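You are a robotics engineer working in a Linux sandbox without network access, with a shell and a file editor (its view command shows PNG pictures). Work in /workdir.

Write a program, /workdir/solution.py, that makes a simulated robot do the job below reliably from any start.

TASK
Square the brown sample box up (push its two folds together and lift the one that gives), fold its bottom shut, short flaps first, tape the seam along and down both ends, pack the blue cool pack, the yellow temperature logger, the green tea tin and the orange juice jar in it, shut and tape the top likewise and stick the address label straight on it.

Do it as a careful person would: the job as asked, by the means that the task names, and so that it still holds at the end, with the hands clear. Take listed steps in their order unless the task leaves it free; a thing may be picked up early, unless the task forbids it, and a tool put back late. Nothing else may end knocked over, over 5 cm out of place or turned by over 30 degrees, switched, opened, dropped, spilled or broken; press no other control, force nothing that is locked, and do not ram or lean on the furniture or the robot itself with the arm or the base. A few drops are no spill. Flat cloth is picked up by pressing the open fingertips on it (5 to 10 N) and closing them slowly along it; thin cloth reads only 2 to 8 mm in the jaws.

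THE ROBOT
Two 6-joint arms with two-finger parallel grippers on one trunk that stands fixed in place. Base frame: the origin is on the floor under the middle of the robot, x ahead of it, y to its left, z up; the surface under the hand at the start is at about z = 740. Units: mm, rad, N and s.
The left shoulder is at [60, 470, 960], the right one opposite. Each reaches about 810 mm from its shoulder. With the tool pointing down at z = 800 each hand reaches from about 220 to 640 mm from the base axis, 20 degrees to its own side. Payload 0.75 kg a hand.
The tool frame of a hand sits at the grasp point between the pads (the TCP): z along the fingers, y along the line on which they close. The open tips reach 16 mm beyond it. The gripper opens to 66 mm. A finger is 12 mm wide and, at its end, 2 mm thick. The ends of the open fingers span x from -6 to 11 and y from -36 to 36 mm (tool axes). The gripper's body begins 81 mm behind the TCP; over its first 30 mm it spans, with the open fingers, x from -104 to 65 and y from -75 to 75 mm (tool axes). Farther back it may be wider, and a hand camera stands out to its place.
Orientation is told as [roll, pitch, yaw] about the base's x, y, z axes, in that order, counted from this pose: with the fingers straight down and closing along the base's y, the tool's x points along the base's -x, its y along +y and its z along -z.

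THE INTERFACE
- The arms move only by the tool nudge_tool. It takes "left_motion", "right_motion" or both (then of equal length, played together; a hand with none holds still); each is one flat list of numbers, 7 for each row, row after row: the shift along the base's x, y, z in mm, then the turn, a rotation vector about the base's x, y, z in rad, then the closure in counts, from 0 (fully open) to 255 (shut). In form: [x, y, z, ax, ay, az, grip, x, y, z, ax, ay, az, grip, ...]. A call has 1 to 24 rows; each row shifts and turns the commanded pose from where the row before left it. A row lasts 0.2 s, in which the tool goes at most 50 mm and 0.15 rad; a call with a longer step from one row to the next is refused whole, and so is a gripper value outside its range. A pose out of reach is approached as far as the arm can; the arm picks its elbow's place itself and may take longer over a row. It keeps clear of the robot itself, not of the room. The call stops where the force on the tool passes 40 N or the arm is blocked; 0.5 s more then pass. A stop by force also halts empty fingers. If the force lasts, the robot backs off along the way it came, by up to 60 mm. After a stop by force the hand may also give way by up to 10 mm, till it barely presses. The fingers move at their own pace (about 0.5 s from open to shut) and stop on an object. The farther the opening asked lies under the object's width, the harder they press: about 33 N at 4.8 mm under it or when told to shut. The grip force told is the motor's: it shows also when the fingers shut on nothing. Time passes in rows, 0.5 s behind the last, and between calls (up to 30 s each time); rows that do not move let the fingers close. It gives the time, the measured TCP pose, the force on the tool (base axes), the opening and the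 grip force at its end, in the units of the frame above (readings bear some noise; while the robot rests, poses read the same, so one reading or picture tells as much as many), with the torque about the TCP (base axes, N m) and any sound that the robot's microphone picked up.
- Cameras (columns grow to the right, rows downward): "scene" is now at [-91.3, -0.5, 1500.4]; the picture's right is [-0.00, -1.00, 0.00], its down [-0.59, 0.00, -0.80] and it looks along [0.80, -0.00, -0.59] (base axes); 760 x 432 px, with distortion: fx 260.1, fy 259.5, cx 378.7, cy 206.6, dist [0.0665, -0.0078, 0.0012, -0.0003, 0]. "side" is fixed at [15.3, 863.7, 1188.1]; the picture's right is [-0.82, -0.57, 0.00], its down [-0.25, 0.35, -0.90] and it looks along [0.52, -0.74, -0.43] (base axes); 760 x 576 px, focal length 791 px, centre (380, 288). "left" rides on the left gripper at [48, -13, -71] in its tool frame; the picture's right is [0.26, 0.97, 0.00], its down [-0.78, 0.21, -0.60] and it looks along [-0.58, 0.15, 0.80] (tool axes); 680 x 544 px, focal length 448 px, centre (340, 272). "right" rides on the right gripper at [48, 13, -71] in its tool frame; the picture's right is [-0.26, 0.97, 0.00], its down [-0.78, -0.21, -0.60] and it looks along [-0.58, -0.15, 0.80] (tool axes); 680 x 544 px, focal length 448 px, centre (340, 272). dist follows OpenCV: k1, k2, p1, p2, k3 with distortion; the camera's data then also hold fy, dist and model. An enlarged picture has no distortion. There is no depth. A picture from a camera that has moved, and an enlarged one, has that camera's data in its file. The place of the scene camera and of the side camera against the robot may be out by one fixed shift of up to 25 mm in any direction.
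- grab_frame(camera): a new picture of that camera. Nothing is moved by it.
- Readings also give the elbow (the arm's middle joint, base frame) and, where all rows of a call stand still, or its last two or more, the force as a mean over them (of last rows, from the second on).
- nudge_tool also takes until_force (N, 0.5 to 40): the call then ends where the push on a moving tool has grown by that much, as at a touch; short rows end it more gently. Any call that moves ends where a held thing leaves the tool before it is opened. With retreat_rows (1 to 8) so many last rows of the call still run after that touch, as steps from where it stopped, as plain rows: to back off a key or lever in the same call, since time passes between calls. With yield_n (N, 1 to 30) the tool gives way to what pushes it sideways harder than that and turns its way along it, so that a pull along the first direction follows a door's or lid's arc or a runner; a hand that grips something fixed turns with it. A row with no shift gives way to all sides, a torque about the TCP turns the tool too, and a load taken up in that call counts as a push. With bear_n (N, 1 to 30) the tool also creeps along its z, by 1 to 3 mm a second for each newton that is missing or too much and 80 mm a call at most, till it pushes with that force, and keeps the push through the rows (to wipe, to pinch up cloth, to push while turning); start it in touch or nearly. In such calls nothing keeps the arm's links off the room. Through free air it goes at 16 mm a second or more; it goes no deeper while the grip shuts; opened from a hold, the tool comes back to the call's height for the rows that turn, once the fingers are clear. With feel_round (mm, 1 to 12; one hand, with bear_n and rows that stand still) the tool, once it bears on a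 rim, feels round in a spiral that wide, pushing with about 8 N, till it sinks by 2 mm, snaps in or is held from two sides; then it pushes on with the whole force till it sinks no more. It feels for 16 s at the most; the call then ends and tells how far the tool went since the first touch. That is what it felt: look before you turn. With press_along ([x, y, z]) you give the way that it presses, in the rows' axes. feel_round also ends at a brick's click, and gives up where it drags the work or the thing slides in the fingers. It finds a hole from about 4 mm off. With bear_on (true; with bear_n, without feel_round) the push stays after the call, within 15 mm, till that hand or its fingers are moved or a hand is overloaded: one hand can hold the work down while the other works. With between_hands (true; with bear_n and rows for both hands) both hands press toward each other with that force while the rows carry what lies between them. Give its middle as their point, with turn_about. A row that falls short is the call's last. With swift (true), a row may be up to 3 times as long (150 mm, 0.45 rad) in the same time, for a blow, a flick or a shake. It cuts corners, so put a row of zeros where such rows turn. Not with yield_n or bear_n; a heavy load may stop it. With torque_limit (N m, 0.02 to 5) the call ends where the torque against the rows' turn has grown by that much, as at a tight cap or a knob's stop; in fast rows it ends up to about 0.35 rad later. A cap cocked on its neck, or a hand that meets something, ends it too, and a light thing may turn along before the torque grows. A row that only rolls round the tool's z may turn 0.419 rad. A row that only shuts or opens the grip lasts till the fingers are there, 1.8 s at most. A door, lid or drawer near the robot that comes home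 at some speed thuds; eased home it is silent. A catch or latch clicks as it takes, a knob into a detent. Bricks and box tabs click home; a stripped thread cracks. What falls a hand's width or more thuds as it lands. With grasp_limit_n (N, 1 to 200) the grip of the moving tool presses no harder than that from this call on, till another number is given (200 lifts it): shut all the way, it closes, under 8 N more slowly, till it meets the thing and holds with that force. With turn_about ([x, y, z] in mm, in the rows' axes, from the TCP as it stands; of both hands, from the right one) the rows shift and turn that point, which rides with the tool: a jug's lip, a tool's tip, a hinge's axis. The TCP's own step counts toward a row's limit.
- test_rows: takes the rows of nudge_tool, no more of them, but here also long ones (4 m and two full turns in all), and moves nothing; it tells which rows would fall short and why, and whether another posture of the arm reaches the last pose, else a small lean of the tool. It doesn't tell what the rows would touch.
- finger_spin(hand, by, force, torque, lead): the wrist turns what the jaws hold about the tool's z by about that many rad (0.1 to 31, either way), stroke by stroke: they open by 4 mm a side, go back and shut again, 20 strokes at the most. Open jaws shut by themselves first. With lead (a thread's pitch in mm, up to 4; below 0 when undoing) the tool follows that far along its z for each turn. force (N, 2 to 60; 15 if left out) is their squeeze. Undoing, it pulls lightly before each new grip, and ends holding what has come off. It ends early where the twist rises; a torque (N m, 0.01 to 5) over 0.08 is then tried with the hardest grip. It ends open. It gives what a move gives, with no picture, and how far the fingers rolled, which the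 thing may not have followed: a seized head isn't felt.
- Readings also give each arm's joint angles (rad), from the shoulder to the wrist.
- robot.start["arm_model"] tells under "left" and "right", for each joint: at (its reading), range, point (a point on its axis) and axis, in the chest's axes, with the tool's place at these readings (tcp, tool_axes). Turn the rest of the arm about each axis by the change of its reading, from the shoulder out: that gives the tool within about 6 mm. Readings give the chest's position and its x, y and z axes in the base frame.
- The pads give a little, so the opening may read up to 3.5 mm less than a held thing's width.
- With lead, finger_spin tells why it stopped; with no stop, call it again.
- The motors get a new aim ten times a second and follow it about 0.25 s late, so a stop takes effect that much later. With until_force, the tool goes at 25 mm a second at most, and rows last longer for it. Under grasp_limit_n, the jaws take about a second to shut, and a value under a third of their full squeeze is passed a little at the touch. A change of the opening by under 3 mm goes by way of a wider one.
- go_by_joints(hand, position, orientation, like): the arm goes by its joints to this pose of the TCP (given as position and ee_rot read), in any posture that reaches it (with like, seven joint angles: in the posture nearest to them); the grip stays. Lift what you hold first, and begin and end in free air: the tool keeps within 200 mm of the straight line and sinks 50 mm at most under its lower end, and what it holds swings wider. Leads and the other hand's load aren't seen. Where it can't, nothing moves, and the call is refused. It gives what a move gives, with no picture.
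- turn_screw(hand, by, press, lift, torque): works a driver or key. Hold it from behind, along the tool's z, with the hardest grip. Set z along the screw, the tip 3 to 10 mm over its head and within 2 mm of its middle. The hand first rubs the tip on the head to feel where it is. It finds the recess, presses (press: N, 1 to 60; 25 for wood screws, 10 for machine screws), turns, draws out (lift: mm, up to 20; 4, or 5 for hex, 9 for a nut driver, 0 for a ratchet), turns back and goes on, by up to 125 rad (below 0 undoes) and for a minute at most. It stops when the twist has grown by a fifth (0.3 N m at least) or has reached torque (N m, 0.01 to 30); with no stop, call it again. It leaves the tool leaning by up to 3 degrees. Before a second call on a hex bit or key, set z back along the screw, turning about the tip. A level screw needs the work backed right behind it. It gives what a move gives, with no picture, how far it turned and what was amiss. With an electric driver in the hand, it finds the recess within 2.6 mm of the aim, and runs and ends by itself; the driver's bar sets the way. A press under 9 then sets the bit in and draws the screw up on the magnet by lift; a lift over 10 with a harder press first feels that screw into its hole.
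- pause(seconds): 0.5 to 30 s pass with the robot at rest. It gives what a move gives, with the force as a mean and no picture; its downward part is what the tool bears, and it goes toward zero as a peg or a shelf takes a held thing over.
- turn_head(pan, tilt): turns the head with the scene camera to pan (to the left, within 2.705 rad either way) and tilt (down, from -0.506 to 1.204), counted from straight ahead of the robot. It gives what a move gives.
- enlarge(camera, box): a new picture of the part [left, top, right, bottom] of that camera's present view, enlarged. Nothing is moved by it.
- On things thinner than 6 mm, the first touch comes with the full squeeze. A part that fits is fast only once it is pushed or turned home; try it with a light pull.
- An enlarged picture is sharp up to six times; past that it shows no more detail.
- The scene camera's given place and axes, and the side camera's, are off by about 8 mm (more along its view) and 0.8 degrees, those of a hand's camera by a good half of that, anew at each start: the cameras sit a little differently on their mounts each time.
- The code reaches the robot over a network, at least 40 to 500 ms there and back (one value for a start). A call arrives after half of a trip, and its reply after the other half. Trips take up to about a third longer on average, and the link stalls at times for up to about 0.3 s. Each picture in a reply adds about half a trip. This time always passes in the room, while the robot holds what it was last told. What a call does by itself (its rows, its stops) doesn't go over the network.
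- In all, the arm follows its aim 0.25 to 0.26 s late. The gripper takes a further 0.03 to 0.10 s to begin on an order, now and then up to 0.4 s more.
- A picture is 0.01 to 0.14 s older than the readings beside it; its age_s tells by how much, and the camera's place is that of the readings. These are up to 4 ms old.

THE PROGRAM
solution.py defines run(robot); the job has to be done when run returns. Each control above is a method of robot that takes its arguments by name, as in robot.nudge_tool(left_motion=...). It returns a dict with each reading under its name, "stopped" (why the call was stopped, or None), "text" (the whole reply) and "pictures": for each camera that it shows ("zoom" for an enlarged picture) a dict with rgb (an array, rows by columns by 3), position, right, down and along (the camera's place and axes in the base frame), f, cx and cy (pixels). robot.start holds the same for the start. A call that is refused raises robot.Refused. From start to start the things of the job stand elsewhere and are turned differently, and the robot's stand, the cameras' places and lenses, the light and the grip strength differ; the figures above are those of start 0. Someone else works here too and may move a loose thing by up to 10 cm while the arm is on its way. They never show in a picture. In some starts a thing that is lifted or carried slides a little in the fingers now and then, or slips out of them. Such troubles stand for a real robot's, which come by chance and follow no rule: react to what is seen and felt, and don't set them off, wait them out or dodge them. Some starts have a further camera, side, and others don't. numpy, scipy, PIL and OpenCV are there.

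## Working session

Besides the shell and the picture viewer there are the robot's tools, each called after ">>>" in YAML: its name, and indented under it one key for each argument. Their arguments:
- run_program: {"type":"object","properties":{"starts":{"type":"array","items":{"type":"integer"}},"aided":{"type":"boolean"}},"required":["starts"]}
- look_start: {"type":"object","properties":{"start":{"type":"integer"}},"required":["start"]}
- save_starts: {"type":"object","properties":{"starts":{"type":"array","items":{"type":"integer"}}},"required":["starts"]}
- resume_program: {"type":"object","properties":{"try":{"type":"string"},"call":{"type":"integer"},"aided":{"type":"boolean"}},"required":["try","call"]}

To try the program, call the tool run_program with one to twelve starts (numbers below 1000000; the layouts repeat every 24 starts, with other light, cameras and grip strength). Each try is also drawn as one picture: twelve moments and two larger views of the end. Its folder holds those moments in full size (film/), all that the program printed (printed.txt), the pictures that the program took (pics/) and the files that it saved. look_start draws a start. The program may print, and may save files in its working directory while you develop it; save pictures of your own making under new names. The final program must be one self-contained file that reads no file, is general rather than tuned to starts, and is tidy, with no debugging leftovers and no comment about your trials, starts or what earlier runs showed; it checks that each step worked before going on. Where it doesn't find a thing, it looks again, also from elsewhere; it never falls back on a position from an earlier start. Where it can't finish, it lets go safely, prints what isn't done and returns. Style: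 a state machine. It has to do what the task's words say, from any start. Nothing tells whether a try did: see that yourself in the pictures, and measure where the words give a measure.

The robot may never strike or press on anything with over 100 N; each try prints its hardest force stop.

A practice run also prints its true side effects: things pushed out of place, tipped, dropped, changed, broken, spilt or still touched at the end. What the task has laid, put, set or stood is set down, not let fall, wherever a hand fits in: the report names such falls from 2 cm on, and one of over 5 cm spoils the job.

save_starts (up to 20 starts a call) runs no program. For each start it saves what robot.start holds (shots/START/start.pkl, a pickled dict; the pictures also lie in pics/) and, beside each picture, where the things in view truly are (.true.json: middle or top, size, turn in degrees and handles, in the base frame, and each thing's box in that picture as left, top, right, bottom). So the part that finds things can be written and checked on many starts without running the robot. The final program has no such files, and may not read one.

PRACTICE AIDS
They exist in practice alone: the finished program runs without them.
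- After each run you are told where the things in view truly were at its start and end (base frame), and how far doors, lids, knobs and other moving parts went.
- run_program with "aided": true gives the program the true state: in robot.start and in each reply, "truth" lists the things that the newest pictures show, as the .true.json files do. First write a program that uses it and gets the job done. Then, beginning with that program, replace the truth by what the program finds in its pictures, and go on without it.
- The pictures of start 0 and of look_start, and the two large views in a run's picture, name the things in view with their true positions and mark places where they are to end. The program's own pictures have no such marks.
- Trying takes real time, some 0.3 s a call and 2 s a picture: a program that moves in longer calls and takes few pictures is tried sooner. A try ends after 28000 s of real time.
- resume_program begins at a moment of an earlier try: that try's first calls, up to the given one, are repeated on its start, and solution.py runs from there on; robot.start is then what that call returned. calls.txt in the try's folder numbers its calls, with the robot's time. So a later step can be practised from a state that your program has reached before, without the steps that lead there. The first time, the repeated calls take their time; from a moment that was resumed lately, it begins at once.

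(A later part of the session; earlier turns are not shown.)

```bash
cd /workdir && cat src/60_job.py | head -520
```

```text
# ---------------------------------------------------------------- looking, taking and carrying

OUT_OF_PLACE = 35.0


class Bench:
    """What is known of the things on the table, and the handling that several steps of the job share."""

    def __init__(self, robot):
        self.rig = Rig(robot)
        self.left, self.right = self.arms = self.rig.arms
        self.box, self.gun, self.label, self.goods = Box(), tape_gun(), Label(), goods()
        self.loose = [*self.goods, self.gun, self.label]
        self.signs = []
        self.held = None
        self.packed = 0             # so many of the goods are in the box
        self.table_edge = 0.0       # the table reaches at least as near as this

    def neighbours(self, but=None):
        return [block for thing in self.loose if thing is not but and thing.frame is not None for block in thing.blocks()] + self.signs

    def clearance(self, poses, blocks):
        """How far a hand at these poses stays from some blocks."""
        centres = np.vstack([place(T, HAND_BALLS[:, :3]) for T in poses])
        radii = np.tile(HAND_BALLS[:, 3], len(poses))
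        return min(((block.distance(centres) - radii).min() for block in blocks), default=100.0)

    def masked(self, view, thing):
        """Marks where the other things are in a picture, so that they are not taken for this one."""
        mask = np.zeros(view.rgb.shape[:2], np.uint8)
        for other in (self.box, self.gun, self.goods[-1]):
            if other is not thing and other in (self.box, *self.loose) and other.frame is not None:
                for part in other.parts(other.shape):
                    points = place(inverse(view.pose) @ other.frame, part)
                    if points[:, 2].min() > 20:
                        paint(mask, view.pixels(points), 1)
        view.shaded = cv2.dilate(mask, np.ones((5, 5), np.uint8)) > 0
        return view

    def close_up(self, points, margin=35):
        return self.rig.head_view(np.vstack([points + margin * way for way in (X, Y, -X, -Y)]))

    def search_views(self):
        """Pictures of the table: from the head, again with the hands out of the way, then from the hands."""
        yield table_view(self.rig)
        self.hands_away()
        yield table_view(self.rig)
        for arm in self.arms:
            for x, y in ((330, 330), (290, 580), (440, 470), (380, 170)):
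                self.swing({arm: shift(x, arm.sign * y, 1060) @ DOWN})
                yield self.rig.hand_view(arm)
            self.swing({arm: rest_pose(arm)})

    def glance(self, thing, arm=None):
        """Measures a thing near where it was, with a hand's camera or else the head's; gives whether it is there."""
        if arm and self.accept(thing, thing.track(self.masked(self.rig.hand_view(arm), thing))):
            return True
        return self.accept(thing, thing.track(self.masked(self.close_up(thing.points()), thing)))

    def search(self, thing):
        for view in self.search_views():
            if self.accept(thing, thing.spot(self.masked(view, thing))):
                self.glance(thing)
                return
        raise Trouble("I cannot find the " + thing.name)

    def see(self, thing):
        if thing.frame is None or not self.glance(thing):
            self.search(thing)

    def finds_in_place(self, thing, goals, arm=None):
        """Brings hands to their goals and measures a thing again; gives whether it has stayed where it was."""
        before = thing.frame
        self.swing(goals)
        if not self.glance(thing, arm):
            self.search(thing)
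            self.swing(goals)
        return thing.off(before) < 15

    @staticmethod
    def accept(thing, fit):
        agreement, frame, shape = fit
        if agreement > thing.enough:
            thing.frame, thing.shape = on_table(*frame[:2, 3], wrap(heading(frame[:, 0]) - 10, thing.period) + 10), shape
        return agreement > thing.enough

    def look_from(self, arm, eyes, target):
        """A picture of a place by a hand's camera, from that one of the points which the arm reaches best."""
        paths = [[aim(eye, target - eye, X + Y) @ turn(Z, roll) @ turn(X, -10) @ inverse(arm.mount)]
                 for eye in eyes for roll in range(0, 360, 30)]
        self.swing({arm: max(paths, key=lambda path: arm.ease(path)[0] - 0.05 * path[0][2, 2])})
        return self.rig.hand_view(arm)

    def swing(self, goals):
        self.rig.obstacles = self.signs + ([] if self.box.frame is None else self.box.blocks())
        self.rig.swing(goals)

    def hands_away(self):
        self.swing({arm: rest_pose(arm) for arm in self.arms})

    def approach(self, path_for, arms=None):
        """Brings hands to the starts of their paths, and lays these out anew from where the box then stands."""
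        def paths():
            return {arm: path_for(arm.sign) for arm in arms or self.arms}

        for _ in range(3):
            if self.finds_in_place(self.box, paths()):
                return paths()
        raise Trouble("the box does not stay where I saw it")

    def follow(self, paths, first, last=None, **options):
        self.rig.move({arm: path[first:last] for arm, path in paths.items()}, **options)

    def carry(self, course, station, opening=24):
        """Takes the box by its end walls between both hands, along a course to a station."""
        def path_for(sign):
            holds = course(self.box, sign, station)
            (first, before), (last, after) = [(B @ shift(0, sign * 22, 0) @ hold, B @ shift(0, sign * 40, 0) @ hold)
                                              for B, hold in (holds[0], holds[-1])]
            return [raised(before, 60), first, *(B @ hold for B, hold in holds), last, raised(after, 60)]

        def inward(i):
            line = unit(place(paths[self.right][i], TIP) - place(paths[self.left][i], TIP))
            return {arm: arm.sign * 8.5 * line for arm in self.arms}

        self.left.opening = self.right.opening = opening
        paths = self.approach(path_for)
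        self.follow(paths, 1, 2, free=True)
        self.rig.settle(*self.arms, within=2.5)
        self.follow(paths, 2, 3, speed=40)
        self.rig.press(inward(2))
        for i in range(3, len(paths[self.left]) - 2):
            if np.linalg.norm(place(self.left.now, TIP) - place(self.right.now, TIP)) < 2 * END - 7:
                raise Trouble("the box is not between my hands")
            self.left.push, self.right.push = inward(i).values()
            self.follow(paths, i, i + 1, speed=80, rest=0)
        self.rig.press({arm: np.zeros(3) for arm in self.arms})
        self.box.frame = station
        self.follow(paths, -2, speed=70)

    def pick(self, arm, thing, seats, grips, width, opening, way_up=straight_up, then=()):
        """Grips a thing on the table. Of the ways it may be seated in the grips, the handiest is taken."""
        def path(frame, seat, grip):
            T = frame @ seat @ grip
            look = arm.within_reach(raised(T @ shift(20, 0, -70), 30))
            return [look, T @ shift(0, 0, -40), T, *way_up(T), *(later @ grip for later in then)]

        def handiest(frame):
            rated = []
            for seat, (rank, grip) in itertools.product(seats, enumerate(grips)):
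                poses = path(frame, seat, grip)
                ease = arm.ease(poses)[0]
                wants = min(300 * (ease - 0.05), 0) + min(self.clearance(poses[1:3], self.neighbours(thing) + Thing.blocks(self.box)) - 8, 0)
                rated.append((wants + ease - 100 * (1 - seat[2, 2]) - rank * (thing is self.gun), seat, grip))
            return max(rated, key=lambda option: option[0])

        self.see(thing)
        for attempt in range(4):
            for _ in range(2):
                if thing in self.goods[:2] and handiest(thing.frame)[0] < -9:
                    self.draw_aside(arm, thing, lambda frame: handiest(frame)[0])
            _, seat, grip = handiest(thing.frame)
            arm.opening, frame = opening, thing.frame
            if not self.finds_in_place(thing, {arm: path(frame, seat, grip)}, arm):
                continue
            frame = thing.frame @ turn(Z, round(heading((inverse(thing.frame) @ frame)[:, 0]) / thing.period) * thing.period)
            look, before, there = path(frame, seat, grip)[:3]
            self.rig.move({arm: before}, free=True)
            self.rig.settle(arm, within=2.5)
            if attempt > 1 or thing.shows_in(self.masked(self.rig.hand_view(arm), thing)):
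                break
            self.rig.move({arm: look}, free=True)
            self.see(thing)
        else:
            raise Trouble("the %s does not stay where I saw it" % thing.name)
        self.rig.move({arm: there}, speed=60)
        self.rig.jaws({arm: 0}, 5)
        if abs(arm.width - width) > 5:
            self.rig.jaws({arm: opening})
            raise Trouble("I did not get hold of the " + thing.name)
        miss = step(np.eye(4), inverse(there) @ arm.now) * (1, 0, 1, 0, 1, 0)       # the jaws take up the rest
        self.held = Hold(arm, thing, grip @ stepped(np.eye(4), miss), way_up(there), width)
        if thing.way_home is None or not thing.astray and thing.off(thing.way_home[0]) > OUT_OF_PLACE:
            thing.way_home = [T @ inverse(grip) for T in (there, *way_up(there))]
        self.loose.remove(thing)

    def draw_aside(self, arm, thing, merit):
        """Slides a flat thing that is hard to get at to a better place, with the fingertips on top of it."""
        def room_round(way):
            return min(block.distance(thing.points() + way).min() for block in self.neighbours(thing) + self.box.blocks())

        ways = [length * vec(cos(angle), sin(angle), 0) for length in (45, 90) for angle in range(0, 360, 30)]
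        ways = [way for way in ways if min(room_round(way / 2), room_round(way)) > min(room_round(0) - 2, 12)
                and (thing.points() + way)[:, 0].min() > self.table_edge]
        if not ways:
            return
        way = max(ways, key=lambda way: merit(pose(way) @ thing.frame) - np.linalg.norm(way) / 100)
        top = vec(*thing.frame[:2, 3], thing.points()[:, 2].max() + 3)
        outward = unit((top - arm.shoulder) * (1, 1, 0))
        T = tips(pose(top), (0, 0, 0), outward - Z, np.cross(Z, outward))
        arm.opening = 22
        self.swing({arm: [raised(T, 90), T, pose(way) @ T]})
        self.rig.move({arm: T}, speed=70)
        self.rig.press({arm: -4 * Z})
        self.rig.move({arm: pose(way) @ T}, speed=40)
        arm.push = np.zeros(3)
        self.rig.move({arm: raised(arm.goal, 90)})
        thing.frame = pose(way) @ thing.frame
        self.see(thing)

    def lift(self, weight, more_balls=()):
        hold = self.held
        balls = np.array([*((*part.mean(0), np.ptp(part, axis=0).max() / 2) for part in hold.thing.solids), *more_balls])
        balls[:, :3] = place(inverse(hold.grip), balls[:, :3])
        hold.arm.load, hold.arm.load_balls = (weight, balls[:len(hold.thing.solids), :3].mean(0)), balls
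        self.rig.move({hold.arm: hold.way_up}, speed=80, rate=25)
        hold.check()

    def see_gun_in_hand(self):
        """Measures how the gun sits in the fingers, in which it may have slid or swivelled; gives whether it is seen."""
        hold, arm, handle, fits = self.held, self.held.arm, Thing("handle", 360, gun_handle()), []
        guesses = [arm.now @ turn(Y, swivel) @ inverse(hold.first_grip) @ shift(slide, 0, 0) for swivel in (-4, -15, -27) for slide in (0, 25)]
        view = self.close_up(np.vstack([place(guess, np.vstack(self.gun.solids)) for guess in guesses]), 20)
        for guess in guesses:
            agreement, frame, _ = handle.fit([view], guess, IN_HAND, (24, 14, 8, 4))
            more, frame, _ = self.gun.fit([view], frame, IN_HAND, (14, 8, 4))
            fits.append(((agreement + more) / 2, frame))
        agreement, frame = max(fits, key=lambda fit: fit[0])
        if agreement > 0.55:
            hold.grip = inverse(frame) @ arm.now
        return agreement > 0.55

    def set_down(self, T):
        """Lowers the hand with the held thing to this pose, and lets the thing go."""
        hold, arm = self.held, self.held.arm
        self.rig.move({arm: raised(T, -1.5)}, speed=50, rate=25)
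        hold.check()
        self.unload()
        self.rig.jaws({arm: min(arm.width + 14, OPENING)})
        self.rig.move({arm: T @ shift(0, 0, -35)}, speed=60)

    def unload(self):
        self.held = None
        for arm in self.arms:
            arm.load, arm.load_balls, arm.push_point = (0.0, np.zeros(3)), np.zeros((0, 4)), TIP

    def put_back(self):
        """Takes the held thing back the way it came."""
        arm, thing = self.held.arm, self.held.thing
        grip = pose(self.held.grip[:3, 3], self.held.first_grip[:3, :3])
        way = [pose(5 * unit((arm.shoulder - T[:3, 3]) * (1, 1, 0))) @ T @ grip for T in thing.way_home]
        self.swing({arm: way[::-1]})
        self.rig.move({arm: way[:0:-1]}, speed=80, rate=25)
        self.set_down(way[0])
        thing.frame = on_table(*thing.way_home[0][:2, 3], heading(thing.way_home[0][:, 0]))
        self.mislay(thing)
        self.rig.move({arm: arm.within_reach(raised(way[0] @ shift(0, 0, -70), 30))})

    def lay_down(self):
        """Lowers the held thing where it is till it touches, and lets it go."""
        arm = self.held.arm
        with suppress(Trouble):
            self.rig.move({arm: raised(arm.goal, TABLE + 30 - arm.goal[2, 3])}, speed=25, until_force=6)
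        self.mislay(self.held.thing)
        self.unload()
        self.rig.jaws({arm: OPENING})

    def mislay(self, thing):
        thing.astray = True
        if thing not in self.loose:
            self.loose.append(thing)

    def station(self, slanted=False):
        """A place for the upright box that both hands reach and that has room round it. For taping it stands aslant."""
        def merit(at):
            free = min((block.distance(vec(*at, TABLE + 10)) for block in self.neighbours()), default=300)
            return min(free, 185) + min(at[0] - self.table_edge - SIDE, 0) - 0.3 * np.linalg.norm(at - best)

        packing = self.box.stage == "top" and self.packed < len(self.goods)
        best = vec(366, 40) if packing else vec(356, -40) if slanted else vec(376, 10)
        x, y = max(itertools.product(range(356, 397, 10), range(-50, 51, 10)), key=merit)
        return on_table(x, y, slanted * np.interp(y, (-50, 50), (53, 61)))

    def bring_box(self, slack=22, slanted=False):
        """Sees to it that the upright box stands at its station."""
        for _ in range(4):
            self.see(self.box)
            station = self.station(slanted)
            off = inverse(station) @ self.box.frame
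            if np.linalg.norm(off[:3, 3]) < slack and abs(heading(off[:, 0])) < 5:
                return
            lag = self.packed * heading(off[:, 0]) / 50             # the filled box trails the hands that turn it
            self.carry(shifting, shift(2.5 * lag, 2 * lag, 0) @ station @ turn(Z, -1.25 * lag))
        raise Trouble("I cannot bring the box to its place")


class Hold:
    """A thing in a hand: the tool's pose in the thing's frame, and the hand's way up from where it took the thing."""

    def __init__(self, arm, thing, grip, way_up, width):
        self.arm, self.thing, self.way_up, self.width = arm, thing, way_up, width
        self.grip = self.first_grip = grip

    def has_stayed(self, slide, swivel):
        """Whether the thing has moved in the fingers by less than so many mm and degrees."""
        change = step(self.first_grip, self.grip)
        return np.linalg.norm(change[:3]) < slide and np.degrees(np.linalg.norm(change[3:])) < swivel

    def check(self):
        if self.arm.width < self.width - 8:
            raise Slip("the %s slipped out of my fingers" % self.thing.name)


# ---------------------------------------------------------------- the job

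PACKING = (                     # place across the box, height over its floor, yaw; grip height and lean; width, weight
    (-5, 0, 90, 21, 20, 54, 1.4), (-5, 24, 90, 20, 20, 40, 0.6), (60, -3, 165, 26, 30, 54, 0.8), (-66, -3, 0, 33, 24, 44, 1.2))
TAPING_COURSE = ((-180, 20, 125), (-160, -36, 148), (-130, 4, 158), (-110, 12, 88), (0, 12, 80), (128, 12, 66), (137, 0, 0), (130, -38, 12))
LABEL_PLACE = shift(-45, 0, TOP) @ turn(Z, -90)
STEPS = ("square the box up", "shut and tape its bottom", *("pack the " + thing.name for thing in goods()),
         "shut and tape its top", "stick the label on straight")
FALLBACK = {                    # where the job is taken up after trouble in a state, if not in the same one
    "square_up": "check_stance", "stand_up": "check_stance", "fold_long_flaps": "fold_short_flaps",
    "take_gun": "hold_shut", "check_gun": "hold_shut", "tape": "return_gun", "fetch_gun": "return_gun",
    "check_tape": "hold_shut", "turn_over": "check_turned", "pack": "check_packed", "check_packed": "pack",
    "lay_label": "check_label", "check_label": "take_label", "finish": "done"}


class Job(Bench):
    """The state machine: each state is a method that gives the name of the next."""

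    def __init__(self, robot):
        super().__init__(robot)
        self.state = "survey"
        self.to_do = list(STEPS)
        self.visits = Counter()
        self.site = None            # where the box is to lie once it is square

    def survey(self):
        self.hands_away()
        self.rig.face_table()
        flat = next((flat for flat in map(spot_flat_box, self.search_views()) if flat is not None), None)
        if flat is None:
            raise Trouble("I cannot find the flat box")
        self.box.frame = calibrate(self.rig, flat) @ shift(0, WIDTH / 2, 0)
        view = table_view(self.rig)
        self.signs = spot_signs(view)
        for thing in self.loose[::-1]:
            if not self.accept(thing, thing.spot(self.masked(view, thing))):
                self.see(thing)
        self.table_edge = min(self.box.points()[:, 0].min() + 15, *(thing.points()[:, 0].min() for thing in self.loose))
        return "make_room"

    def squaring_merit(self, frame):
        """How well both hands get at the flat box if it lies in this frame."""
        box = Box()
        box.frame, box.shape = frame @ shift(0, -SLIDE, 0), vec(86, 0, 0, 0, 0)
        merits = [2 * (19 - abs(heading(frame[:, 0])))]
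        for arm in self.arms:
            poses = [on_fold(frame, arm.sign, 2, 5), on_fold(frame, arm.sign, 42), on_fold(box.frame, arm.sign, 90)]
            poses += [raised(poses[0], 100), raised(box.centre @ shift(0, arm.sign * 40, 0) @ on_end(arm.sign, 0, 60, 28), 80)]
            poses += [on_fold(box.frame, -1, angle) for angle in (108, 132) if arm is self.right]
            merits += [self.clearance(poses, self.neighbours()) - 3, 2 * (self.clearance(poses, [BASE_PLATE]) - 8),
                       poses[0][0, 3] - self.table_edge - 60,
                       min(590 - np.linalg.norm(place(T, -HAND * Z) - arm.shoulder) for T in poses)]
        return np.minimum(merits, 0).sum()

    def make_room(self):
        """Slides the flat box to where there is room for the fingers beside its folds."""
        def room_round(frame):
            return min(block.distance(place(frame, outline)).min() for block in self.neighbours())

        self.box.shape[0], self.box.play[0] = 2, 0
        self.see(self.box)
        start, outline = self.box.frame, flat_box_edges(False).points[::3] - WIDTH / 2 * Y
        middle, yaw = place(start, (0, -WIDTH / 2, 0)), heading(start[:, 0])
        least, best = min(room_round(start) - 2, 5), (self.squaring_merit(start) + 3, None)
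        for x, y, angle in itertools.product(range(-120, 61, 20), range(-50, 51, 10), (0, -yaw / 3, -yaw * 2 / 3, -6, 6)):
            effort, frame = 0.03 * np.hypot(x, y) + 0.1 * abs(angle), shift(x, y, 0) @ turn(Z, angle, middle) @ start
            if -effort > best[0] and place(frame, outline)[:, 0].min() > min(190, self.table_edge - 20) and min(map(room_round, between(start, frame, 3))) > least:
                best = max(best, (self.squaring_merit(frame) - effort, frame), key=lambda pair: pair[0])
        if best[1] is not None:
            self.left.opening = self.right.opening = 50
            paths = self.approach(lambda sign: [on_flat_box(self.box.frame, sign, 100), on_flat_box(self.box.frame, sign),
                                                on_flat_box(best[1], sign), on_flat_box(best[1], sign, 100)])
            self.follow(paths, 1, 2, speed=80)
            self.rig.press({arm: -4 * Z for arm in self.arms})
            self.follow(paths, 2, 3, speed=50, rate=15)
            self.rig.press({arm: np.zeros(3) for arm in self.arms})
            self.follow(paths, 3)
            self.box.frame = best[1]
            self.see(self.box)
        self.site = self.box.frame @ shift(0, -SLIDE, 0)
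        return "square_up"

    def open_corners(self, angle, force, down, speed, over=0.0, slide=0.0):
        """Lifts the right fold till the corners stand at this angle, while both hands push the folds together."""
        box, along = self.box, self.box.frame[:3, 1]
        self.left.push = -force * along - down * Z
        self.right.push = force * along - min(angle / 10, 3) * Z
        count = int(abs(angle - box.shape[0]) / 3) + 1
        stops = [(box.frame @ shift(0, -way, 0), corner) for way, corner in np.linspace((0, box.shape[0]), (slide, angle), count + 1)[1:]]
        self.rig.move({arm: [raised(on_fold(frame, arm.sign, corner), over * (arm is self.right)) for frame, corner in stops]
                       for arm in self.arms}, speed=speed)
        box.frame, box.shape[0] = stops[-1]

    def take_folds(self, over=0.0):
        """Sets the fingertips against both folds of the lying box, the right one so much higher."""
        box = self.box
        back = 5 + box.shape[0] / 6
        paths = self.approach(lambda sign: [raised(on_fold(box.frame, sign, box.shape[0], back), height) for height in (100, 14, 0)])
        self.follow(paths, 1, 2, speed=70, free=True)
        self.rig.settle(*self.arms, within=2.5)
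        self.left.push = -3 * Z
        self.rig.move({arm: raised(path[2], over * (arm is self.right)) for arm, path in paths.items()}, speed=30)
        box.frame = box.frame @ shift(0, back, 0)
        self.rig.move({self.right: raised(on_fold(box.frame, -1, box.shape[0], -2), over)}, speed=30)
        return paths

    def open_flat_box(self):
        """Squeezes the flat box and lifts its right fold, till that gives."""
        def span():
            return np.linalg.norm(place(left.now, TIP) - place(right.now, (4, -33, 8)))

        box, left, right = self.box, self.left, self.right
        for over in (0, 0, 8, 0, 6, 0, 10, 0):        # pushing level with the fold loosens a box that stays flat
            paths = self.take_folds(over)
            self.rig.press({left: -19 * box.frame[:3, 1] - 4 * Z, right: 20 * box.frame[:3, 1] - 1.5 * Z})
            flat = span()
            self.open_corners(12, 20, 4, 15, over)
            self.open_corners(30, 12, 2, 25, over)
            if span() < flat - 4 and not over:
                return
            self.open_corners(2, 3, 2, 40, over)
            left.push = right.push = np.zeros(3)
            self.rig.move({arm: path[::-1] for arm, path in paths.items()}, speed=70)
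        raise Trouble("the box stays flat")

    def square_up(self):
        box, rig, left, right = self.box, self.rig, self.left, self.right
        left.opening = right.opening = OPENING
        if box.shape[0] < 20:
            box.shape[0] = 2
            self.open_flat_box()
        else:
            self.take_folds()
        box.play[0] = 20
        self.open_corners(max(45, box.shape[0]), 4, 0, 50)
        self.open_corners(95, 2.5, 0, 50, slide=max(place(inverse(self.site), box.frame[:3, 3])[1], 0))
        right.push = -3 * Z
        rig.move({right: raised(right.goal, -5)}, rest=2)
        left.push = np.zeros(3)
        rig.move({left: [pose(box.frame[:3, 1:3] @ way) @ left.goal for way in ((25, 25), (100, 100), (180, 160))]}, speed=80)
        rig.move({right: [on_fold(box.frame, -1, angle) for angle in range(104, 137, 4)]}, speed=60)
        rig.call("pause", seconds=6.5)              # held past square, the creases take a set
        right.push = np.zeros(3)
        rig.move({right: [on_right_wall(box.frame, angle) for angle in range(130, 75, -3)]}, speed=45)
        rig.move({right: [raised(on_right_wall(box.frame @ shift(0, -25, 0), 76), height) for height in (10, 70)]})
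        box.shape[0] = 88
        self.see(box)
        if box.shape[0] < 73:
            raise Trouble("the box sprang back to %.0f degrees" % box.shape[0])
        return "stand_up"

    def stand_up(self):
        self.carry(standing_up, self.station(), 50)
        self.box.stage, self.box.shape, self.box.play = "bottom", vec(88, 0, 0, 0, 0), vec(10, 0, 0, 0, 0)
        return "check_stance"

    def check_stance(self):
        """Sees whether the open box lies flat, lies square or stands, and goes on from there."""
        box, fits = self.box, []
        self.hands_away()
        view = self.masked(self.close_up(box.points(), 150), box)
        for box.stage in ("lying", "bottom"):
            box.shape, box.play = vec(88, 0, 0, 0, 0), vec(10 if box.stage == "bottom" else 20, 0, 0, 0, 0)
            fits.append((box.spot(view), box.stage, box.play))
        fit, box.stage, box.play = max(fits, key=lambda stance: stance[0][0])
        if not self.accept(box, fit):
            self.search(box)
        if box.stage == "bottom":
            self.to_do.pop(0)
            return "fold_short_flaps"
        return "stand_up" if box.shape[0] > 73 else "square_up" if box.shape[0] > 20 else "make_room"

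    def fold_short_flaps(self):
        """Folds them far past level, so that they lie level once they have sprung back."""
        box = self.box
        self.bring_box(40)
        self.left.opening = self.right.opening = 20
        paths = self.approach(lambda sign: [raised(on_short_flap(box.centre, sign, -35), 50)]
                              + [on_short_flap(box.centre, sign, angle) for angle in range(-20, 171, 10)])
        self.follow(paths, 1, 2, free=True)
        self.follow(paths, 2, speed=70)
        self.rig.move({arm: path[:11:-1] + [raised(path[10], 100)] for arm, path in paths.items()})
        box.shape[3:], box.play[3:] = 88, 0
        return "fold_long_flaps"

    def fold_long_flaps(self):
        box = self.box
        self.bring_box(slanted=True)
        view = self.masked(self.close_up(box.points(), 60), box)
        if max(box.stands_out(view, flap, 0) for flap in (3, 4)) > 0.7 and self.tries() < 3:
            raise Trouble("a short flap still stands up")
        self.left.opening = self.right.opening = 0
        angles = np.linspace(box.shape[1:3].min() - 18, 90, 14)
        paths = self.approach(lambda sign: [raised(on_long_flap(box.centre, sign, angles[0] - 20), 60)]
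                              + [on_long_flap(box.centre, sign, angle) for angle in angles])
        self.follow(paths, 1, 2, free=True)
        for first, last in ((2, 10), (10, None)):
            self.follow(paths, first, last, speed=60)
            if max(np.linalg.norm(arm.trail()) for arm in self.arms) > 32:
                raise Trouble("a long flap does not go down")
        self.rig.press({arm: -7 * Z for arm in self.arms})
        self.left.push = self.right.push = np.zeros(3)
        self.rig.move({arm: path[:7:-1] + [raised(path[6], 70)] for arm, path in paths.items()}, speed=70)
        box.shape[1:3], box.play[1:3] = 47, 20
        return "hold_shut"

    def hold_shut(self):
```

```bash
cd /workdir && sed -n 520,860p src/60_job.py
```

```text
    def hold_shut(self):
        box, left = self.box, self.left
        left.opening = OPENING
        self.swing({self.right: rest_pose(self.right)})
        paths = self.approach(lambda sign: [astride_seam(box.top, height) for height in (110, 80, 4)], [left])
        self.follow(paths, 1, 2, free=True)
        self.rig.settle(left)
        self.follow(paths, 2, speed=50)
        self.rig.press({left: -14 * Z})
        box.shape[:], box.play[:] = 90, 0
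        if abs(left.trail()[2]) > 14 or not self.glance(box):
            raise Trouble("the flaps are not shut under my hand")
        box.play[1:3] = 25
        return "take_gun"

    def lift_gun(self, then=()):
        def way_up(T):
            return max((on_edge(T, aside) for aside in (0, 10, 20, 30)),
                       key=lambda way: min(self.clearance([way[0], *between(*way[:2], 3)], self.neighbours(self.gun)), 14))

        if not self.held:
            seats = [turn(X, lean, GUN_GRIP[:3, 3]) for lean in range(0, 19, 2)]
            self.pick(self.right, self.gun, seats, [GUN_GRIP @ turn(Y, tilt) for tilt in (0, 5, 10)], 22, 50, way_up, then)
            self.lift(4.3, [(*ROLLER - 15 * X, 35)])

    def take_gun(self):
        self.lift_gun([gun_at(self.box.top, *stop) for stop in TAPING_COURSE])
        return "check_gun"

    def check_gun(self):
        self.swing({self.right: [gun_at(self.box.top, *stop) @ self.held.first_grip for stop in TAPING_COURSE]})
        self.held.check()
        if (self.see_gun_in_hand() and self.held.has_stayed(14, 16)) or self.tries() % 3 == 0:
            return "tape"
        self.put_back()
        return "take_gun"

    def roller(self, drooping=False):
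        """Where the gun's roller is: along the seam and over it. A nose that is held back or droops pries the jaws apart."""
        grip, angle = self.held.grip, np.interp(self.right.width - self.held.width, (0.3, 0.7, 1.5, 4), (0, 4, 7, 14))
        twisted = turn(Z, -angle if drooping else angle, grip[:3, 3])
        return place(inverse(self.box.top) @ self.right.now @ inverse(grip) @ twisted, ROLLER)[::2]

    def roll(self, *stops, push=(0, 0), **options):
        """Leads the roller through stops (along the seam, over it, the handle's slope), pushing along and up."""
        self.right.push = self.box.top[:3, ::2] @ push
        self.rig.move({self.right: [gun_at(self.box.top, *stop) @ self.held.grip for stop in stops]}, **options)
        self.held.check()
        if self.right.width > self.held.width + 5.5:
            raise Trouble("the tape gun is caught and pries my fingers open")

    def roll_on(self, stop, way, mark, **options):
        """Leads the roller to a stop and on along a way, till it has got to a mark in spite of what holds it back."""
        stop = np.array(stop, float)
        for _ in range(5):
            self.roll(stop, speed=40, **options)
            short = (mark - self.roller(drooping=stop[2] < 45)) @ way
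            if short < 0:
                return stop
            stop[:2] += vec(*way) * (short + 3)
        raise Trouble("the tape gun is caught")

    def first_slope(self):
        """How flat the handle can lie at the far wall, where a sign may stand behind it."""
        def room_behind(slope):
            butt = place(gun_at(self.box.top, -160, -36, slope), (-108, 0, 30))
            return min((sign.distance(butt) for sign in self.signs), default=100)

        return next((slope for slope in range(148, 124, -2) if room_behind(slope) > 35), 124)

    def last_slope(self):
        """How flat the handle can lie at the near wall, where the robot keeps the hand off its plate."""
        def height_of_hand(slope):
            q = self.right.joints_for(gun_at(self.box.top, OFF_END, -42, slope) @ self.held.grip, self.right.aim_joints)
            return place(self.right.command_for(q, 0), -95 * Z)[2]

        return next((slope for slope in range(6, 30) if height_of_hand(slope) > 934), 30)

    def tape(self):
        box, rig, left, right = self.box, self.rig, self.left, self.right
        right.push_point = place(inverse(self.held.grip), ROLLER)
        box.frame = box.frame @ shift((-5, 0, 5)[self.tries() % 3], 0, 0)       # a further strip is aimed a little aside
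        slope = self.first_slope()
        self.roll((-160, -36, slope), free=True)
        rig.settle(right, within=2.5)
        self.held.width = right.width
        self.roll((-OFF_END, -36, slope), speed=40)
        rig.press({right: 7 * box.top[:3, 0]})
        height = self.roll_on((3 - OFF_END, 0, slope + 10), (0, 1), -12, push=(7, 0))[1]
        self.roll((-OFF_END, max(height, 28), slope - 8), (-OFF_END, 28, 105), speed=50)
        along = self.roll_on((-103, 28, 88), (1, 0), -111)[0]
        self.roll((along, 12, 85), push=(0, -5), speed=30)
        self.roll((-70, 12, 85), push=(1, -5), speed=50)
        self.roll((-15, 12, 80), push=(1, -5), speed=50)
        self.held.grip = shift(14 - self.roller()[1], 0, 0) @ self.held.grip    # the box's top tells where the roller is
        left.push = np.zeros(3)
        rig.move({left: [raised(left.goal, 40), shift(0, 80, 110) @ left.goal]}, speed=80)
        self.swing({left: [beside_seam(box.top, height) for height in (50, 0)]})
        rig.move({left: beside_seam(box.top, 4)}, speed=50)
        rig.press({left: -12 * Z})
        self.roll_on((128, 12, 66), (1, 0), 113, push=(0, -5))
        slope = self.last_slope()
        height = self.roll_on((OFF_END + 5, 12, slope - 10), (0, -1), -9, free=True)[1]
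        self.roll((OFF_END - 1, height, slope - 10), speed=30)
        rig.press({right: -7 * box.top[:3, 0]})
        self.roll((OFF_END - 5, height - 30, slope), push=(-7, 0), speed=40)
        self.roll((OFF_END - 3, height - 30, 58), push=(-4, 0))
        self.roll((OFF_END + 25, -25, 58), (175, 60, 65), (150, 100, 75), speed=70)
        left.push = np.zeros(3)
        rig.move({left: shift(0, 40, 90) @ left.goal})
        return "return_gun"

    def return_gun(self):
        if self.held:
            self.put_back()
        self.hands_away()
        self.box.shape[1:3] = 80
        self.see(self.box)
        if self.tries() < 4:
            self.see(self.gun)
            self.gun.astray = self.gun.off(self.gun.way_home[0]) > OUT_OF_PLACE
        return "fetch_gun" if self.gun.astray and self.tries() < 3 else "check_tape"

    def fetch_gun(self):
        self.lift_gun()
        return "return_gun"

    def taped_along(self):
        """Sees at which places the seam on top, and then the near end wall, are taped."""
        view = self.close_up(self.box.points())
        return (tape_contrast(view, self.box.top, range(-110, 111, 20)) > 0.15,
                tape_contrast(view, self.box.end_wall(0), (12, 31, 50)) > 0.15)

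    def check_tape(self):
        """The tape is to run all along the seam and well down both ends."""
        box = self.box
        if self.taped_along()[0].mean() < 0.5:
            raise Trouble("the seam is not taped")
        box.shape[:], box.play[:] = 90, 0
        self.see(box)
        seam, near = self.taped_along()
        eyes = place(box.top, [(-270, 130, 100), (-230, 150, 100), (-260, 70, 120)])
        far = tape_contrast(self.look_from(self.right, eyes, place(box.end_wall(180), 25 * X)), box.end_wall(180), (12, 31, 50)) > 0.15
        self.hands_away()
        depth = 3 if self.tries() == 1 else 2
        if not all([*seam, *near[:depth], *far[:depth]]):
            raise Trouble("the tape has gaps")
        self.to_do.pop(0)
        return "turn_over" if box.stage == "bottom" else "take_label"

    def turn_over(self):
        self.bring_box()
        self.carry(turning_over, self.station())
        return "check_turned"

    def check_turned(self):
        self.hands_away()
        self.see(self.box)
        if self.taped_along()[0].mean() > 0.7:
            return "turn_over"
        self.box.stage, self.box.shape, self.box.play = "top", vec(90, 0, 0, 0, 0), vec(4, 5, 5, 5, 5)
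        self.see(self.box)
        return "spread_flaps"

    def spread_flaps(self):
        """Bends the long flaps outward to let the hand in."""
        box = self.box
        self.bring_box(60)
        self.left.opening = self.right.opening = 0
        paths = self.approach(lambda sign: [raised(inside_long_flap(box.centre, sign, 10), 70)]
                              + [inside_long_flap(box.centre, sign, angle) for angle in range(10, -81, -10)])
        self.follow(paths, 1, 2, free=True)
        self.follow(paths, 2, speed=60)
        self.rig.move({arm: path[:2:-1] + path[:1] for arm, path in paths.items()}, speed=90)
        box.shape[1:3], box.play[1:3] = -30, 20
        self.hands_away()
        self.see(box)
        return "pack" if box.stage == "top" and self.packed < len(self.goods) else "fold_short_flaps"

    def pack(self):
        box, left = self.box, self.left
        thing, (across, height, yaw, *how, width, weight) = self.goods[self.packed], PACKING[self.packed]

        def spot(over=0.0, spread=1.0):
            return box.centre @ shift(across * spread, 0, FLOOR + height + over) @ turn(Z, yaw)

        def sinks(over, spread):
            self.rig.move({left: spot(over, spread) @ grip}, speed=50)
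            return left.now[2, 3] < left.goal[2, 3] + 8

        if left.ease([spot(over) @ item_grip(*how) for over in (130, -5)])[0] < 0.1:
            self.bring_box(15)
            self.hands_away()
        self.pick(left, thing, [turn(Z, angle) for angle in range(0, 360, thing.period)], [item_grip(*how)], width, OPENING)
        self.lift(weight)
        grip = self.held.grip
        self.approach(lambda sign: [shift(0, 70, 0) @ spot(195 - height) @ grip, spot() @ grip], [left])
        above = spot(75, 0.85) @ grip
        self.rig.move({left: [shift(0, 15, 55) @ above, above]}, free=True)
        self.rig.settle(left)
        for spread in (1, 1.08, 1.16):
            self.rig.move({left: [raised(left.goal, max(spot(55)[2, 3] - (left.goal @ inverse(grip))[2, 3], 0)), spot(55, spread) @ grip]}, speed=50)
            if sinks(28, spread) and sinks(10, spread):
                break
        else:
            raise Trouble("the %s does not go down into the box" % thing.name)
        self.set_down(spot(0, spread) @ grip)
        self.rig.move({left: [shift(0, 15, 100) @ left.goal, shift(0, 70, 180) @ left.goal]})
        return "check_packed"

    def check_packed(self):
        thing, centre = self.goods[self.packed], self.box.centre
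        self.left.opening = OPENING
        views = (self.look_from(self.left, place(centre, [(x, y, 300) for y in (30, 70)]), place(centre, (x, 0, FLOOR))) for x in (0, -50, 50))
        if not any(areas_in_box(view, centre)[self.packed] > 300 for view in views):
            self.mislay(thing)
            raise Trouble("the %s is not in the box" % thing.name)
        self.loose = [other for other in self.loose if other is not thing]
        self.packed += 1
        self.to_do.pop(0)
        return "pack" if self.packed < len(self.goods) else "fold_short_flaps"

    def label_spot(self, height=0.0):
        """Where the label is aimed: it lands a little short and turned."""
        return self.box.centre @ LABEL_PLACE @ shift(2, 6, height) @ turn(Z, 2)

    def on_label(self, x, y, height):
        return tips(self.label_spot() @ shift(x, y, height) @ turn(Z, 20), (0, 0, 0), (0, -cos(52), -sin(52)), X)

    def take_label(self):
        label = self.label
        if heading(self.box.frame[:, 0]) > 57:          # the right wrist would be straight over the box
            self.carry(shifting, on_table(*self.box.frame[:2, 3], 46))
            self.hands_away()
        self.pick(self.right, label, [np.eye(4)], [label_grip(bearing) for bearing in (45, 60, 75, 90)], 4, 44,
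                  then=[self.label_spot(over - LABEL_HEIGHT) for over in (110, 0)])
        self.rig.move({self.right: [label.frame @ shift(-back, 0, up) @ self.held.grip for back, up in ((15, 15), (30, 130))]}, speed=50)
        return "lay_label"

    def lay_label(self):
        """Lowers the label on the box, pins it with the left hand and draws the right fingers out."""
        rig, left, right = self.rig, self.left, self.right
        grip = shift(0, 0, -LABEL_HEIGHT) @ self.held.grip
        left.opening = 50
        self.approach(lambda sign: [self.on_label(-10, 55, 120), self.on_label(20, 5, 0)] if sign > 0
                      else [self.label_spot(over) @ grip for over in (110, 0)])
        if self.glance(self.label):
            raise Slip("the label has stayed on its feeder")
        rig.move({right: self.label_spot(90) @ grip}, free=True)
        rig.settle(right)
        self.unload()
        rig.move({right: self.label_spot(4) @ grip}, speed=40)
        rig.move({left: [self.on_label(20, 5, 30), self.on_label(20, 5, 4)]}, speed=70)
        rig.press({left: -10 * Z})
        rig.jaws({right: 10}, 5)
        rig.move({right: pose(-55 * unit(right.goal[:3, 2] * (1, 1, 0))) @ right.goal}, speed=30)
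        rig.move({right: raised(right.goal, 90)})
        self.swing({right: rest_pose(right)})
        for x, y in ((-20, -22), (-20, 22), (20, 22), (20, -22)):
            left.push = np.zeros(3)
            rig.move({left: [raised(left.goal, 25), self.on_label(x, y, 25), self.on_label(x, y, 4)]}, speed=70)
            rig.press({left: -7 * Z})
        left.push = np.zeros(3)
        rig.move({left: raised(left.goal, 80)})
        return "check_label"

    def check_label(self):
        if self.held:
            return "lay_label"
        self.hands_away()
        self.see(self.box)
        guess = self.box.centre @ LABEL_PLACE @ shift(0, 0, -LABEL_HEIGHT)
        agreement, frame, _ = self.label.fit([self.close_up(self.box.points(), 0)], guess, reaches=(30, 16, 8, 4))
        if agreement < 0.5:
            self.mislay(self.label)
            raise Trouble("the label is not on the box")
        if abs(heading((inverse(guess) @ frame)[:, 0])) < 8:
            self.to_do.pop(0)
        return "finish"

    def finish(self):
        if self.to_do:
            self.let_go()
        if self.held:
            self.attempt(self.lay_down)
            self.let_go()
        if self.gun.astray and not (self.attempt(self.glance, self.gun) and self.gun.off(self.gun.way_home[0]) < OUT_OF_PLACE):
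            self.to_do.append("put the tape gun back in its place")
        print("Not done: " + ", ".join(self.to_do) if self.to_do else "The parcel is done.")
        return "done"

    def ease_off(self, arm):
        """Takes a hand off what it touches and up."""
        away = -2 * arm.push
        if self.held and self.held.arm is arm and self.held.thing is self.gun:
            away = 15 * unit((arm.goal - self.box.frame)[:3, 3] * (1, 1, 0))
        if not (self.held and self.held.arm is arm):
            arm.opening = min(arm.width + 10, OPENING)
        back, arm.push = pose(away) @ arm.goal, np.zeros(3)
        self.rig.move({arm: [back, arm.within_reach(raised(back, np.clip(1040 - back[2, 3], 70, 170)))]}, speed=70)

    def let_go(self):
        """Eases the hands off, puts back what is held, save the sticky label, and takes the hands out of the way."""
        for arm in self.arms[::-1]:
            self.attempt(self.ease_off, arm)
        if self.held and self.held.thing is not self.label:
            self.attempt(self.put_back)
        if not self.held:
            self.attempt(self.hands_away)

    def attempt(self, action, *arguments):
        """Gives what the action gives, or None if it runs into trouble."""
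        try:
            return action(*arguments)
        except (Trouble, ValueError, LookupError, cv2.error) as trouble:
            print("Trouble in %s: %s" % (action.__name__, trouble))
            if isinstance(trouble, Slip) and self.held:
                self.mislay(self.held.thing)
                self.unload()
            return None

    def tries(self):
        """How often the present state has been entered for the present step of the job."""
        return self.visits[self.state, len(self.to_do)]

    def advance(self):
        """Runs the present state and goes on to the next."""
        self.visits[self.state, len(self.to_do)] += 1
        if self.tries() > 7:
            self.state = "finish"
        following = self.attempt(getattr(self, self.state))
        if following is None:
            self.let_go()
        self.state = following or FALLBACK.get(self.state, self.state)


def run(robot):
    job = Job(robot)
    while job.state != "done":
        job.advance()
```

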